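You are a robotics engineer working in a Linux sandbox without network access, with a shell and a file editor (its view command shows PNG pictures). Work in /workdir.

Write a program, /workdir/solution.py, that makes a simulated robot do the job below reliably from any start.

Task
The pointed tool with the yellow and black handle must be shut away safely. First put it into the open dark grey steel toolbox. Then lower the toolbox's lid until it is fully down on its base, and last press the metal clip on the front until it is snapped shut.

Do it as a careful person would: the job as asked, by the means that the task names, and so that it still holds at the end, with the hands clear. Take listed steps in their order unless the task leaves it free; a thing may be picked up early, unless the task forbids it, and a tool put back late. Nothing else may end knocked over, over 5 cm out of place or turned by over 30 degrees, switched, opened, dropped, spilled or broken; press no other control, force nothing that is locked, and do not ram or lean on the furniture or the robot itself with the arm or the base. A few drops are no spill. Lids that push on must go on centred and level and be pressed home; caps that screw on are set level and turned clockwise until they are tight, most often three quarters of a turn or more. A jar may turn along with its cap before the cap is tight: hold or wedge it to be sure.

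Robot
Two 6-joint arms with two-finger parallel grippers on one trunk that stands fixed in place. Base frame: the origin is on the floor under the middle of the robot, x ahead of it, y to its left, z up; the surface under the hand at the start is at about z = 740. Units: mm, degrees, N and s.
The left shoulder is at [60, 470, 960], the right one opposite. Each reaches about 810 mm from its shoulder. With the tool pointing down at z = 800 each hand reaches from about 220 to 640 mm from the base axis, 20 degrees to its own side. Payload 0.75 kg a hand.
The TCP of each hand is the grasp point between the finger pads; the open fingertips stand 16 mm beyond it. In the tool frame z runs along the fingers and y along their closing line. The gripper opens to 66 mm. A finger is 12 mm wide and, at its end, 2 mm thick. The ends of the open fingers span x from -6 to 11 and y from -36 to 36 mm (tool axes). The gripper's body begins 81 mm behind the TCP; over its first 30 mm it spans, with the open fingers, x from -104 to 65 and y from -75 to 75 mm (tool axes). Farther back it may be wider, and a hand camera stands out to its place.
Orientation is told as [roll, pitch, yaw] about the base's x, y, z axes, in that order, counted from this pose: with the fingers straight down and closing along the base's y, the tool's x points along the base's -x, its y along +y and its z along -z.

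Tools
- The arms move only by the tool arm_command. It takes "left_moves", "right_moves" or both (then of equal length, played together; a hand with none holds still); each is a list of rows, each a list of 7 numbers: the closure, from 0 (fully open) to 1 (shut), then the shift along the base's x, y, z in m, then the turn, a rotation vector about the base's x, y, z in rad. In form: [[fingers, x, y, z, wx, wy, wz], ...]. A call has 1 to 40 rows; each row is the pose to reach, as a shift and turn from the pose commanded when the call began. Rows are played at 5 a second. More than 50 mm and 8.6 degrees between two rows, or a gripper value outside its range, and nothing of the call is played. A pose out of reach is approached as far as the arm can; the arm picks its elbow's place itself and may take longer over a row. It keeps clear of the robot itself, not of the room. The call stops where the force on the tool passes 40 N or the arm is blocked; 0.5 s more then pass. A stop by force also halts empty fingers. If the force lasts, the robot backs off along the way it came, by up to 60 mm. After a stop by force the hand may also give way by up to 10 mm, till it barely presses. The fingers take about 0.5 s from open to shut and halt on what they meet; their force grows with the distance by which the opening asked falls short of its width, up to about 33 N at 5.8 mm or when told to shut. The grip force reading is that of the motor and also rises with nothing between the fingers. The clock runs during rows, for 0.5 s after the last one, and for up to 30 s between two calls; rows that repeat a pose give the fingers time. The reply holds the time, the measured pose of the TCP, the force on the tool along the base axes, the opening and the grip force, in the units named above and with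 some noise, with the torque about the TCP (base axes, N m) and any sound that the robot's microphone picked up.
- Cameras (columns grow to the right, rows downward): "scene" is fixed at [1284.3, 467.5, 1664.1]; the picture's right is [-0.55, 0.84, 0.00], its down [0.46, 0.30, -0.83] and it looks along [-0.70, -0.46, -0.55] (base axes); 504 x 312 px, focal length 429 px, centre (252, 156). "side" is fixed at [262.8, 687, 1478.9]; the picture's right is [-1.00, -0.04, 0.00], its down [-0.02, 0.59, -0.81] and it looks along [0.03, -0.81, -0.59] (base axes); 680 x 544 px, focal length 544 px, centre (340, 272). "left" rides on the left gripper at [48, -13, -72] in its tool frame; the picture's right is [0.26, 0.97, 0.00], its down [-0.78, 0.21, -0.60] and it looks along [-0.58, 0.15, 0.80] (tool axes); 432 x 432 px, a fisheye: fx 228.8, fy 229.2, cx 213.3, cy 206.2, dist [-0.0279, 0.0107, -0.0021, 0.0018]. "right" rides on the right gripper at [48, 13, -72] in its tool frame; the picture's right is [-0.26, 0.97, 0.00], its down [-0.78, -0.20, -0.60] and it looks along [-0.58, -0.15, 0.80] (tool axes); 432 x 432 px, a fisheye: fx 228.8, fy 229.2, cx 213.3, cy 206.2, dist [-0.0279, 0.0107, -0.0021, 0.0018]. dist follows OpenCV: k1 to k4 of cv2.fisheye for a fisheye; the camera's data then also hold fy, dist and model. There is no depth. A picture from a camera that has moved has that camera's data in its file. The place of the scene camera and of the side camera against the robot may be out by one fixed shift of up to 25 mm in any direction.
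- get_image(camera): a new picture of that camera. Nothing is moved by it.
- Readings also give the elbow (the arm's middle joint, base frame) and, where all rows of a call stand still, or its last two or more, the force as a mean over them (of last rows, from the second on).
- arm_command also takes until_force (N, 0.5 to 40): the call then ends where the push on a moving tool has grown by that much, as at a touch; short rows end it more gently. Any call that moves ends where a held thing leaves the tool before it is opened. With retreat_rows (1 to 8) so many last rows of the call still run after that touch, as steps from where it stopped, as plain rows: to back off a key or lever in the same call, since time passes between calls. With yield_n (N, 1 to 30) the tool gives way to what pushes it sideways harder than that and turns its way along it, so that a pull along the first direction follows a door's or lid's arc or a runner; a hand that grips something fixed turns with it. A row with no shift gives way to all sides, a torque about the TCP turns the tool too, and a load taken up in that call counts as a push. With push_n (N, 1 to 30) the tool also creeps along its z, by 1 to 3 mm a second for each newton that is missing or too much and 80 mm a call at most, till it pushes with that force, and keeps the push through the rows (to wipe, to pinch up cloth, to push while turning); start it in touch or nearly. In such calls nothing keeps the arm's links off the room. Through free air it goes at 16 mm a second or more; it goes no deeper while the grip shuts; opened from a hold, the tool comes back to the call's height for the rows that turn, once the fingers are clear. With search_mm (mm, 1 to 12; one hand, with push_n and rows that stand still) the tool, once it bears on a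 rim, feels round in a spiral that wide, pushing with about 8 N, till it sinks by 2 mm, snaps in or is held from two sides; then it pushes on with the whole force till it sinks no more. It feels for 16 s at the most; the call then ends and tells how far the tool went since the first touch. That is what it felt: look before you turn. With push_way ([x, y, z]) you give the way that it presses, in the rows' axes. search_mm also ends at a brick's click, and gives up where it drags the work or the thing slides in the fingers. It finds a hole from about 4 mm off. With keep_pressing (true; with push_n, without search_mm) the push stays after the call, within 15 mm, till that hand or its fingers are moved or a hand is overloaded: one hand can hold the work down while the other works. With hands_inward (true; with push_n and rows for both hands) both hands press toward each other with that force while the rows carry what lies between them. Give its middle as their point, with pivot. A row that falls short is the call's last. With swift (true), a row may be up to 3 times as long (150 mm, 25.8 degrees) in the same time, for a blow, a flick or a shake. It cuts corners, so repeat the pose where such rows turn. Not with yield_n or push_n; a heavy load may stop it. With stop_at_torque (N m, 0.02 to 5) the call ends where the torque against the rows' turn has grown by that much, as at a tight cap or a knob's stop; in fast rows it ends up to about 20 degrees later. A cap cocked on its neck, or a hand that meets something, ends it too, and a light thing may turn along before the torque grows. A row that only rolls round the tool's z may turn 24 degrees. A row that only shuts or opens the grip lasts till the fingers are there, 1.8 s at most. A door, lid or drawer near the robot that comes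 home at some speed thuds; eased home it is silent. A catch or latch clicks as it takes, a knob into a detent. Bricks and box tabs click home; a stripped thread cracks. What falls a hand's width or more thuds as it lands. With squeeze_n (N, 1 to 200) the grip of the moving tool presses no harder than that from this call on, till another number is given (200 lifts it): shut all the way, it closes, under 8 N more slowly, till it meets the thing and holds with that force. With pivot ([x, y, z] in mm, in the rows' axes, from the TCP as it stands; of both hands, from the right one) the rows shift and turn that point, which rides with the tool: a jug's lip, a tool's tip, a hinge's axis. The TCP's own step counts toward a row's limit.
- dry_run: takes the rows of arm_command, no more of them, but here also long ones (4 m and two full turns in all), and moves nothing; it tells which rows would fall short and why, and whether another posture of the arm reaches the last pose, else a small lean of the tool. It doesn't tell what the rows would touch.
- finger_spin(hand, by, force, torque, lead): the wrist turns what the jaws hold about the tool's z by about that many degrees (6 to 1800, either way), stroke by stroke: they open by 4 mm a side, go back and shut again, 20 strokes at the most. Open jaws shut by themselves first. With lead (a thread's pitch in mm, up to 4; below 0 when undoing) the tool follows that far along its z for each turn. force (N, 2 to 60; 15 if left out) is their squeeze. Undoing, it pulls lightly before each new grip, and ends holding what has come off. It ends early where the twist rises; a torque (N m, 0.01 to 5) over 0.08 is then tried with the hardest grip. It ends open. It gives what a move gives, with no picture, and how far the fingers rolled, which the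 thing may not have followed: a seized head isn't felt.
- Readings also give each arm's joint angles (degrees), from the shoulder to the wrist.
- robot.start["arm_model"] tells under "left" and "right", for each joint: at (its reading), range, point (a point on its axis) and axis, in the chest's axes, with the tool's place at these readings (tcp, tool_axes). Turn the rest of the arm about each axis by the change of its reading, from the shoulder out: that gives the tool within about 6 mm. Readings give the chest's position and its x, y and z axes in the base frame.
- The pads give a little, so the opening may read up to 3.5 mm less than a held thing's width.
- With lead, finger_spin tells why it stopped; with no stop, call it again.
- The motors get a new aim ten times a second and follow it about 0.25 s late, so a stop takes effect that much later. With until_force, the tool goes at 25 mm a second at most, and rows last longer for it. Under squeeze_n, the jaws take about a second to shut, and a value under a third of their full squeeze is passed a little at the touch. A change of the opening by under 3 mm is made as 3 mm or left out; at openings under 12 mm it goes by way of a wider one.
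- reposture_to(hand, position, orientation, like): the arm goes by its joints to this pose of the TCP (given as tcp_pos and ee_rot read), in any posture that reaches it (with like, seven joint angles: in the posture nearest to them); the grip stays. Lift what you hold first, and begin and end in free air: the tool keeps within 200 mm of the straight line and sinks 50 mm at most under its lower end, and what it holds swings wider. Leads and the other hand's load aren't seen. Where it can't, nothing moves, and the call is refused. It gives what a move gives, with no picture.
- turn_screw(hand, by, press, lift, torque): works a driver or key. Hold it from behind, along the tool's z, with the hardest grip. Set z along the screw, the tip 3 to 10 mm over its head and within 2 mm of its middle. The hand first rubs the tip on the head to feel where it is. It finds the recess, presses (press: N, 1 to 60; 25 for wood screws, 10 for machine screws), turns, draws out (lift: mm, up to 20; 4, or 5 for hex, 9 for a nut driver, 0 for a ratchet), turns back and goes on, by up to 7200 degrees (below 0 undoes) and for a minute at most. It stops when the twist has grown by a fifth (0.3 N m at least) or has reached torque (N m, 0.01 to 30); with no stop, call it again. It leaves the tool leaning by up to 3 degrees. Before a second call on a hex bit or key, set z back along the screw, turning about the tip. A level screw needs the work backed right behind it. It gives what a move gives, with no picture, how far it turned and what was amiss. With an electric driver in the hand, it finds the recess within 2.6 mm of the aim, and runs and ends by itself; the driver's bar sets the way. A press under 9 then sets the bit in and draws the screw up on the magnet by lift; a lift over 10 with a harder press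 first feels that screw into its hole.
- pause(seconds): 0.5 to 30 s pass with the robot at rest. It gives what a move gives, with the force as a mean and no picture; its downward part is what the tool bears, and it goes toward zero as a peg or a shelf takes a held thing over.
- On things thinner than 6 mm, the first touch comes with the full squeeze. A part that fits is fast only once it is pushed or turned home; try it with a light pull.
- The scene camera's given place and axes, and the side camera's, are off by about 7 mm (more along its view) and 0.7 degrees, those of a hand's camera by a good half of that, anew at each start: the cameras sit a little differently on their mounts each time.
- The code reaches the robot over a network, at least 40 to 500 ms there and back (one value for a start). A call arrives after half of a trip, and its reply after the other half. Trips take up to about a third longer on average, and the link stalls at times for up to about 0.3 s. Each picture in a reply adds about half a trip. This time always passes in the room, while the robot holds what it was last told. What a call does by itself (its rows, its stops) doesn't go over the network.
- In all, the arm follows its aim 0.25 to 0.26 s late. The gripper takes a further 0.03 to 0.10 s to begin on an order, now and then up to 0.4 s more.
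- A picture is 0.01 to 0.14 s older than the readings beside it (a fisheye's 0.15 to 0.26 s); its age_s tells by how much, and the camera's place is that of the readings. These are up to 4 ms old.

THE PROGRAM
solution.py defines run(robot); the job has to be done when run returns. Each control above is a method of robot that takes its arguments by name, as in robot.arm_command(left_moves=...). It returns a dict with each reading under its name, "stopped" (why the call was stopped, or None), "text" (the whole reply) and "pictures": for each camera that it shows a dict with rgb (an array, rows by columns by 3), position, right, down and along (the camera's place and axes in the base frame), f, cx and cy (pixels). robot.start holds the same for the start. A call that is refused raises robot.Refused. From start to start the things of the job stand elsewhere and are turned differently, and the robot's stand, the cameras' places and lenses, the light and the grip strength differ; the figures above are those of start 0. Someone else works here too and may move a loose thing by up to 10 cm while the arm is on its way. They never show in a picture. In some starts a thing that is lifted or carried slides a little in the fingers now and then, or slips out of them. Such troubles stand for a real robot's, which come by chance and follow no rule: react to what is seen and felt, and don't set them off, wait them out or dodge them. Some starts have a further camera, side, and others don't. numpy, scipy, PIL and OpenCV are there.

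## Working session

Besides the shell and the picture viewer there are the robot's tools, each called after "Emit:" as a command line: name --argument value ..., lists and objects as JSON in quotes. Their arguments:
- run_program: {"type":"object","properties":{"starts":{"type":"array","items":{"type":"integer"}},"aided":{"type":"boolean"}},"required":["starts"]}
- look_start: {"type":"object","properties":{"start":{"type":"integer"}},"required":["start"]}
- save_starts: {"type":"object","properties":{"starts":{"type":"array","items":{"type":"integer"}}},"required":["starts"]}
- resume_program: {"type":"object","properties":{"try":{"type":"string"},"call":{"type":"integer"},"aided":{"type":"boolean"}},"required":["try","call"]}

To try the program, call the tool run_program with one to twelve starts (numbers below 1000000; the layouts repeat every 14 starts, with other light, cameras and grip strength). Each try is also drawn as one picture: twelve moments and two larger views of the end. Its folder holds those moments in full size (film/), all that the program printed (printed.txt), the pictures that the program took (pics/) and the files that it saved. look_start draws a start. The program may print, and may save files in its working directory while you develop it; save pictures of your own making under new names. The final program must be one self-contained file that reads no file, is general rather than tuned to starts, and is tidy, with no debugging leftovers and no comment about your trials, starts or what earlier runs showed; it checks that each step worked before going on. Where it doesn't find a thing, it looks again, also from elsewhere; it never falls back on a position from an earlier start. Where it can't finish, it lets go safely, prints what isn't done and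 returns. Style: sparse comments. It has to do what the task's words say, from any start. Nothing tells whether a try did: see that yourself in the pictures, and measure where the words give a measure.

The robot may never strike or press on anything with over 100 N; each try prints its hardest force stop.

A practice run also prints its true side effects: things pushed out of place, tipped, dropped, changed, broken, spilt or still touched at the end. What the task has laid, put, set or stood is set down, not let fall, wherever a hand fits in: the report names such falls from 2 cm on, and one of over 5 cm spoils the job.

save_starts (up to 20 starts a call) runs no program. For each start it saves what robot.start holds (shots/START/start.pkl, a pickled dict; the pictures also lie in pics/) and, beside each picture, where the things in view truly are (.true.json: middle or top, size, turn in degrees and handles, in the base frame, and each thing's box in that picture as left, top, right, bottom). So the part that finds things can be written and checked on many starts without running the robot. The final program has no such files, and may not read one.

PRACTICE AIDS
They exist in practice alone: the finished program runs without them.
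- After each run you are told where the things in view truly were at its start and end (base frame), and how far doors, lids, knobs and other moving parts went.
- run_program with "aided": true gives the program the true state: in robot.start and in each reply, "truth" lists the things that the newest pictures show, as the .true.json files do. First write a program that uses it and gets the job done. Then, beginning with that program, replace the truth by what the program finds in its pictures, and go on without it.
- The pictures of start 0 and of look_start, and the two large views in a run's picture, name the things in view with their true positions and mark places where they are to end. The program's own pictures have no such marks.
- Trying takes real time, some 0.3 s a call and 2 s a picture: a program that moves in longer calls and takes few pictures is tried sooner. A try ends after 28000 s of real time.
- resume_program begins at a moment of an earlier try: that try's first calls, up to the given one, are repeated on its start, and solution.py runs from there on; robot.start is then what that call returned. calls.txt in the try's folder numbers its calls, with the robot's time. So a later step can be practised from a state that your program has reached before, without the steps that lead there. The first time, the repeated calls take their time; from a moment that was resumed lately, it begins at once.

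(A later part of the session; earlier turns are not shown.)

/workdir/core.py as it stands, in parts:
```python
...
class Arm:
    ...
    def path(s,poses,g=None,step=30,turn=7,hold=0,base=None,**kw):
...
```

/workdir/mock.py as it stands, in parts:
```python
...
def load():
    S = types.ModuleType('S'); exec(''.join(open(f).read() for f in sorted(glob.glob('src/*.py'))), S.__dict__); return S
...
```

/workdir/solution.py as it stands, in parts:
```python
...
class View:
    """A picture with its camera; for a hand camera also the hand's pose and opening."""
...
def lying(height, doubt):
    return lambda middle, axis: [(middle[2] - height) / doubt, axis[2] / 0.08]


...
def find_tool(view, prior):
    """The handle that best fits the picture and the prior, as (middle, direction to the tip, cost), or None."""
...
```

```bash
cd /workdir && for d in runs/043_*; do echo "$d printed=$(wc -c < $d/printed.txt) pics=$(ls $d/pics/*.png | wc -l)"; done; ls runs/043_start4004 runs/043_start4004/pics | head -90; head -70 runs/043_start4004/calls.txt | cut -c1-140
```

```text
runs/043_start4004 printed=0 pics=39
runs/043_start4005 printed=0 pics=45
runs/043_start4006 printed=0 pics=44
runs/043_start4007 printed=0 pics=40
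runs/043_start4008 printed=0 pics=39
runs/043_start4009 printed=0 pics=45
runs/043_start4010 printed=0 pics=39
runs/043_start4011 printed=0 pics=39
runs/043_start4012 printed=0 pics=40
runs/043_start4013 printed=0 pics=40
runs/043_start4014 printed=0 pics=39
runs/043_start4015 printed=0 pics=40
runs/043_start4004:
calls.txt
film
film.png
pics
printed.txt
solution.py

runs/043_start4004/pics:
000_left.json
000_left.png
000_right.json
000_right.png
000_scene.json
000_scene.png
000_side.json
000_side.png
001_scene.json
001_scene.png
002_side.json
002_side.png
003_left.json
003_left.png
005_right.json
005_right.png
008_side.json
008_side.png
009_right.json
009_right.png
010_scene.json
010_scene.png
012_left.json
012_left.png
015_left.json
015_left.png
018_left.json
018_left.png
020_left.json
020_left.png
024_left.json
024_left.png
029_left.json
029_left.png
033_right.json
033_right.png
037_right.json
037_right.png
039_right.json
039_right.png
044_right.json
044_right.png
048_side.json
048_side.png
049_right.json
049_right.png
050_right.json
050_right.png
070_side.json
070_side.png
071_right.json
071_right.png
075_side.json
075_side.png
076_right.json
076_right.png
080_right.json
080_right.png
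103_right.json
103_right.png
106_side.json
106_side.png
107_left.json
107_left.png
119_side.json
119_side.png
120_left.json
120_left.png
122_side.json
122_side.png
123_right.json
123_right.png
135_side.json
135_side.png
136_left.json
136_left.png
149_left.json
149_left.png
1 0.1 s get_image
2 0.1 s get_image
3 7.2 s get_image
4 7.6 s get_image
5 12.8 s arm_command
6 12.8 s get_image
7 14.2 s get_image
8 14.8 s get_image
9 19.3 s arm_command
10 19.3 s get_image
11 21.9 s arm_command
12 21.9 s get_image
13 23.6 s arm_command
14 24.8 s arm_command
15 24.8 s get_image
16 26.6 s arm_command
17 26.6 s get_image
18 28.7 s arm_command
19 31.1 s arm_command
20 31.1 s get_image
21 35.4 s arm_command
22 36.6 s arm_command
23 37.8 s arm_command
24 37.8 s get_image
25 46.6 s arm_command
26 48.8 s arm_command
27 48.8 s get_image
28 50.7 s arm_command
29 51.9 s arm_command
30 51.9 s get_image
31 54.0 s arm_command
32 54.0 s get_image
33 56.3 s arm_command
34 58.3 s arm_command
35 60.4 s arm_command
36 60.5 s get_image
37 70.7 s arm_command
38 73.3 s arm_command
39 73.3 s get_image
40 74.6 s get_image
41 75.0 s get_image
42 77.8 s arm_command
43 80.2 s arm_command
44 81.5 s arm_command
45 82.7 s arm_command
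46 84.4 s arm_command
47 86.6 s arm_command
48 87.9 s arm_command
49 89.3 s arm_command
50 90.4 s arm_command
51 92.8 s arm_command
52 94.2 s arm_command
53 96.9 s arm_command
54 101.1 s arm_command
55 102.2 s arm_command
56 102.3 s get_image
57 103.5 s get_image
58 109.0 s arm_command
59 113.3 s arm_command
60 113.3 s get_image
61 114.5 s get_image
62 116.8 s arm_command
63 118.0 s arm_command
64 118.0 s get_image
65 119.6 s arm_command
66 120.8 s arm_command
67 122.0 s arm_command
68 124.6 s arm_command
69 125.9 s arm_command
70 129.1 s arm_command
```

```bash
cd /workdir && cat > inside.py <<'EOF'
import sys, glob, json, os, numpy as np
from PIL import Image, ImageDraw
import solution as S
run = sys.argv[1]
tiles = []
for d in sorted(glob.glob(f"runs/{run}_*")):
    best = None
    for f in sorted(glob.glob(d + "/pics/*_right.png"), reverse=True):
        j = json.load(open(f[:-4] + ".json"))
        if np.array(j["along"])[2] > -0.6:
            continue
        j["rgb"] = np.array(Image.open(f).convert("RGB"))
        seen = S.find_tool(S.View(j), S.lying(762, 18))
        if seen is not None:
            best = f, seen
            break
    f, seen = best
    print(d, os.path.basename(f), seen[0].round(), seen[1].round(2))
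    im = Image.open(f).convert("RGB")
    ImageDraw.Draw(im).text((5, 5), d[5:] + " " + os.path.basename(f), fill=(255, 0, 0))
    tiles.append(im)
W = Image.new("RGB", (432 * 4, 432 * ((len(tiles) + 3) // 4)))
for i, t in enumerate(tiles):
    W.paste(t, (432 * (i % 4), 432 * (i // 4)))
W.save(f"chk/inside_{run}.png")
ends = []
for d in sorted(glob.glob(f"runs/{run}_*")):
    im = Image.open(d + "/film.png").convert("RGB")
    ends.append(im)
print(ends[0].size, sorted(os.listdir(d + "/film")))
EOF
python3 inside.py 043
```

```text
runs/043_start4004 071_right.png [ 445. -251.  761.] [ 0.61  0.79 -0.  ]
runs/043_start4005 087_right.png [ 453. -232.  759.] [0.56 0.83 0.01]
runs/043_start4006 071_right.png [ 414. -230.  761.] [ 0.63  0.78 -0.03]
runs/043_start4007 077_right.png [ 457. -240.  754.] [-0.33 -0.94  0.02]
runs/043_start4008 071_right.png [ 479. -249.  753.] [ 0.01  1.   -0.02]
runs/043_start4009 096_right.png [ 431. -183.  750.] [ 0.62  0.78 -0.  ]
runs/043_start4010 076_right.png [ 462. -174.  757.] [ 0.54  0.84 -0.  ]
runs/043_start4011 070_right.png [ 507. -209.  755.] [ 0.59  0.81 -0.01]
runs/043_start4012 073_right.png [ 462. -166.  749.] [ 0.62  0.78 -0.01]
runs/043_start4013 075_right.png [ 456. -290.  762.] [ 0.6   0.8  -0.01]
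runs/043_start4014 077_right.png [ 496. -156.  755.] [ 0.58  0.82 -0.  ]
runs/043_start4015 073_right.png [ 489. -185.  759.] [0.59 0.81 0.01]
(1280, 1000) ['00_0s.png', '01_14s.png', '02_30s.png', '03_60s.png', '04_76s.png', '05_101s.png', '06_120s.png', '07_143s.png', '08_172s.png', '09_223s.png', '10_262s.png', '11_296s.png']
```

View /workdir/chk/inside_043.png

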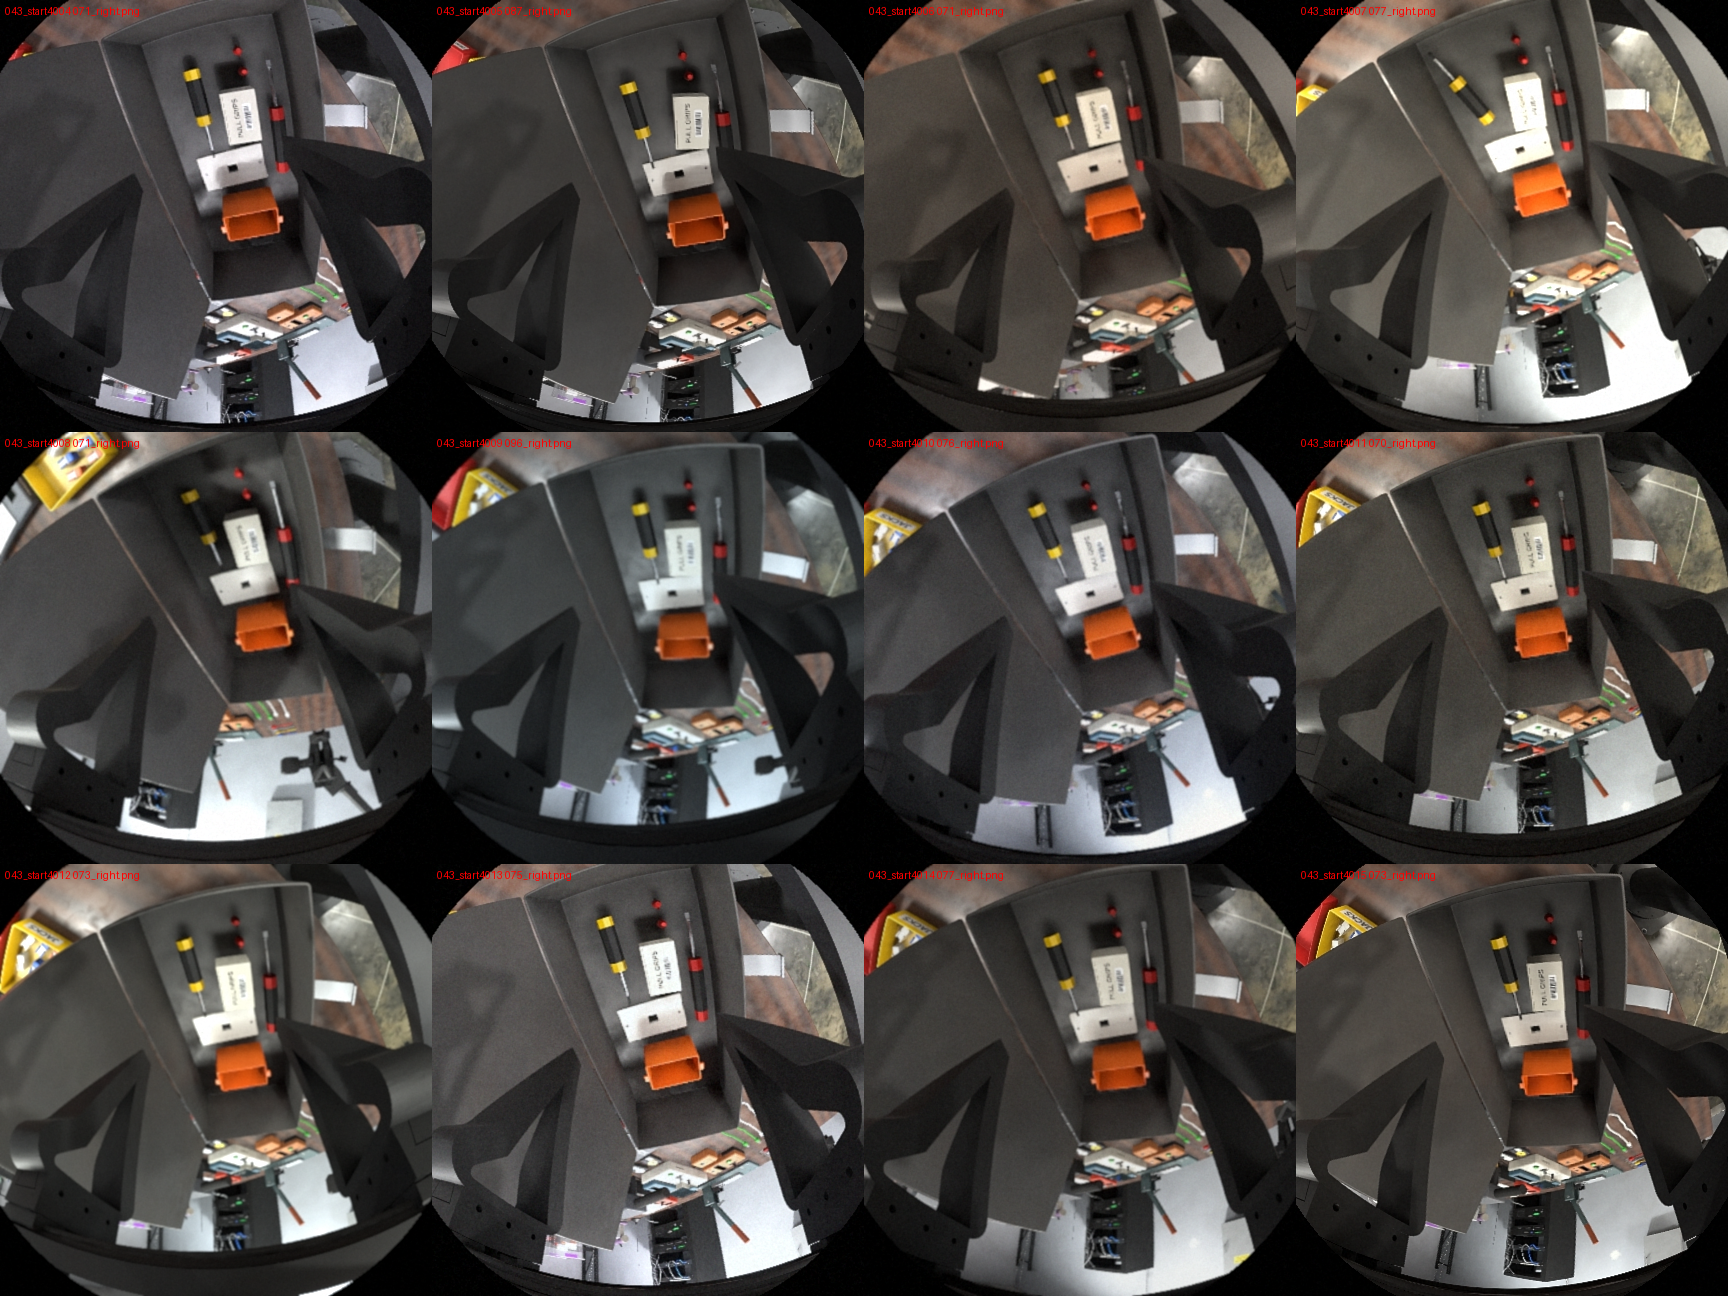

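View /workdir/runs/043_start4006/film.png

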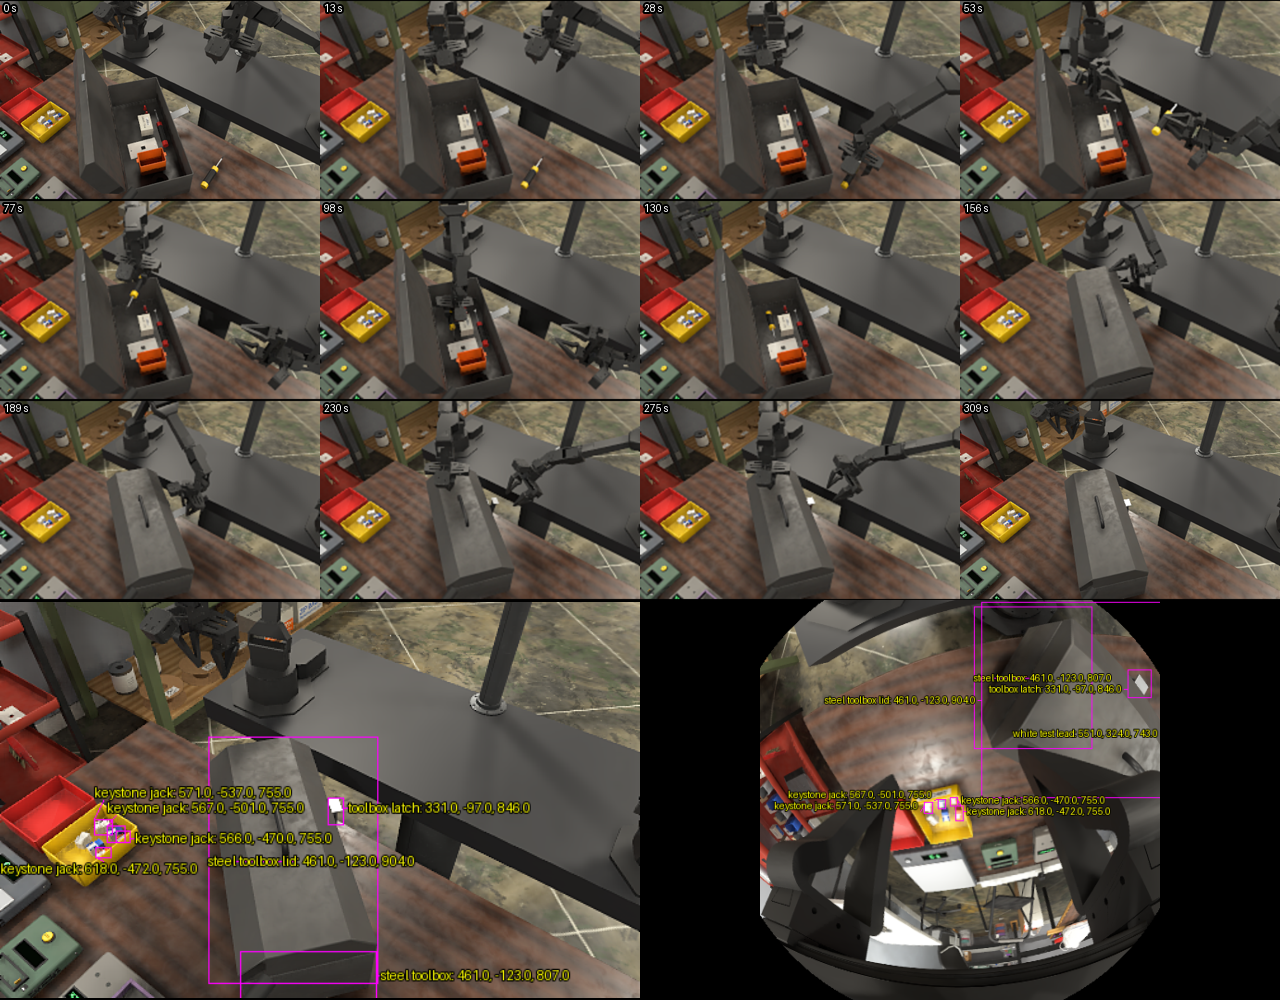

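```bash
cd /workdir && for s in 4005 4006 4007 4009 4012; do echo "== $s"; ls runs/043_start$s/pics/*.png | xargs -n1 basename | sed 's/.png//' | tr '\n' ' '; echo; done
python3 - <<'EOF'
from PIL import Image, ImageDraw
import glob, os
rows=[]
for s in (4005,4007,4009):
    fs=[f for f in sorted(glob.glob(f"runs/043_start{s}/pics/*.png")) if ("left" in f or "right" in f) and 10<=int(os.path.basename(f)[:3])<=100]
    rows.append((s,fs))
T=216
n=9
H=sum((len(fs)+n-1)//n for _,fs in rows)
W=Image.new("RGB",(T*n,T*H))
r=0
for s,fs in rows:
    for i,f in enumerate(fs):
        im=Image.open(f).convert("RGB").resize((T,T))
        ImageDraw.Draw(im).text((3,3),f"{s} {os.path.basename(f)[:-4]}",fill=(255,60,60))
        W.paste(im,(T*(i%n),T*(r+i//n)))
    r+=(len(fs)+n-1)//n
W.save("chk/extra_043.png"); print(W.size)
EOF
```

```text
== 4005
000_left 000_right 000_scene 000_side 001_scene 002_side 003_left 005_right 008_scene 009_right 010_scene 013_left 016_left 022_scene 023_right 024_scene 025_side 029_left 032_left 036_left 038_left 042_left 046_left 050_right 052_right 055_right 060_right 064_scene 065_right 066_right 086_scene 087_right 091_scene 092_right 097_right 118_right 122_scene 123_right 136_scene 137_right 140_scene 141_right 150_scene 151_left 163_left 
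== 4006
000_left 000_right 000_scene 000_side 001_scene 002_side 003_left 005_right 008_side 009_right 010_scene 014_left 017_left 021_left 023_left 027_left 031_left 035_right 037_right 040_right 045_right 049_side 050_right 051_right 070_side 071_right 076_side 077_right 081_right 105_right 108_side 109_right 121_side 122_right 125_side 126_right 139_side 140_left 152_left 158_side 159_right 169_side 170_left 185_left 
== 4007
000_left 000_right 000_scene 000_side 001_scene 002_side 003_left 005_right 008_side 009_right 010_scene 012_left 016_left 019_left 022_left 025_left 029_left 033_right 038_right 041_right 045_right 050_right 055_side 056_right 058_right 076_side 077_right 081_side 082_right 086_right 111_right 113_side 116_left 129_side 130_left 133_side 134_right 146_side 147_left 163_left 
== 4009
000_left 000_right 000_scene 000_side 001_scene 002_side 003_left 005_right 008_scene 009_right 010_scene 012_left 019_left 029_scene 030_right 031_scene 035_left 039_left 041_left 044_left 048_left 052_left 056_right 059_right 065_right 067_right 072_right 077_scene 078_right 079_right 095_scene 096_right 101_scene 102_right 105_right 127_right 130_scene 131_left 144_scene 145_left 147_scene 148_right 157_scene 158_left 173_left 
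== 4012
000_left 000_right 000_scene 000_side 001_scene 002_side 003_left 005_right 008_scene 009_right 010_scene 013_left 015_left 020_left 022_left 024_left 028_left 031_left 035_right 037_right 040_right 045_right 049_scene 050_right 051_right 072_scene 073_right 078_scene 079_right 082_right 108_right 111_scene 112_left 125_scene 126_left 128_scene 129_right 139_scene 140_left 154_left 
(1944, 1296)
```

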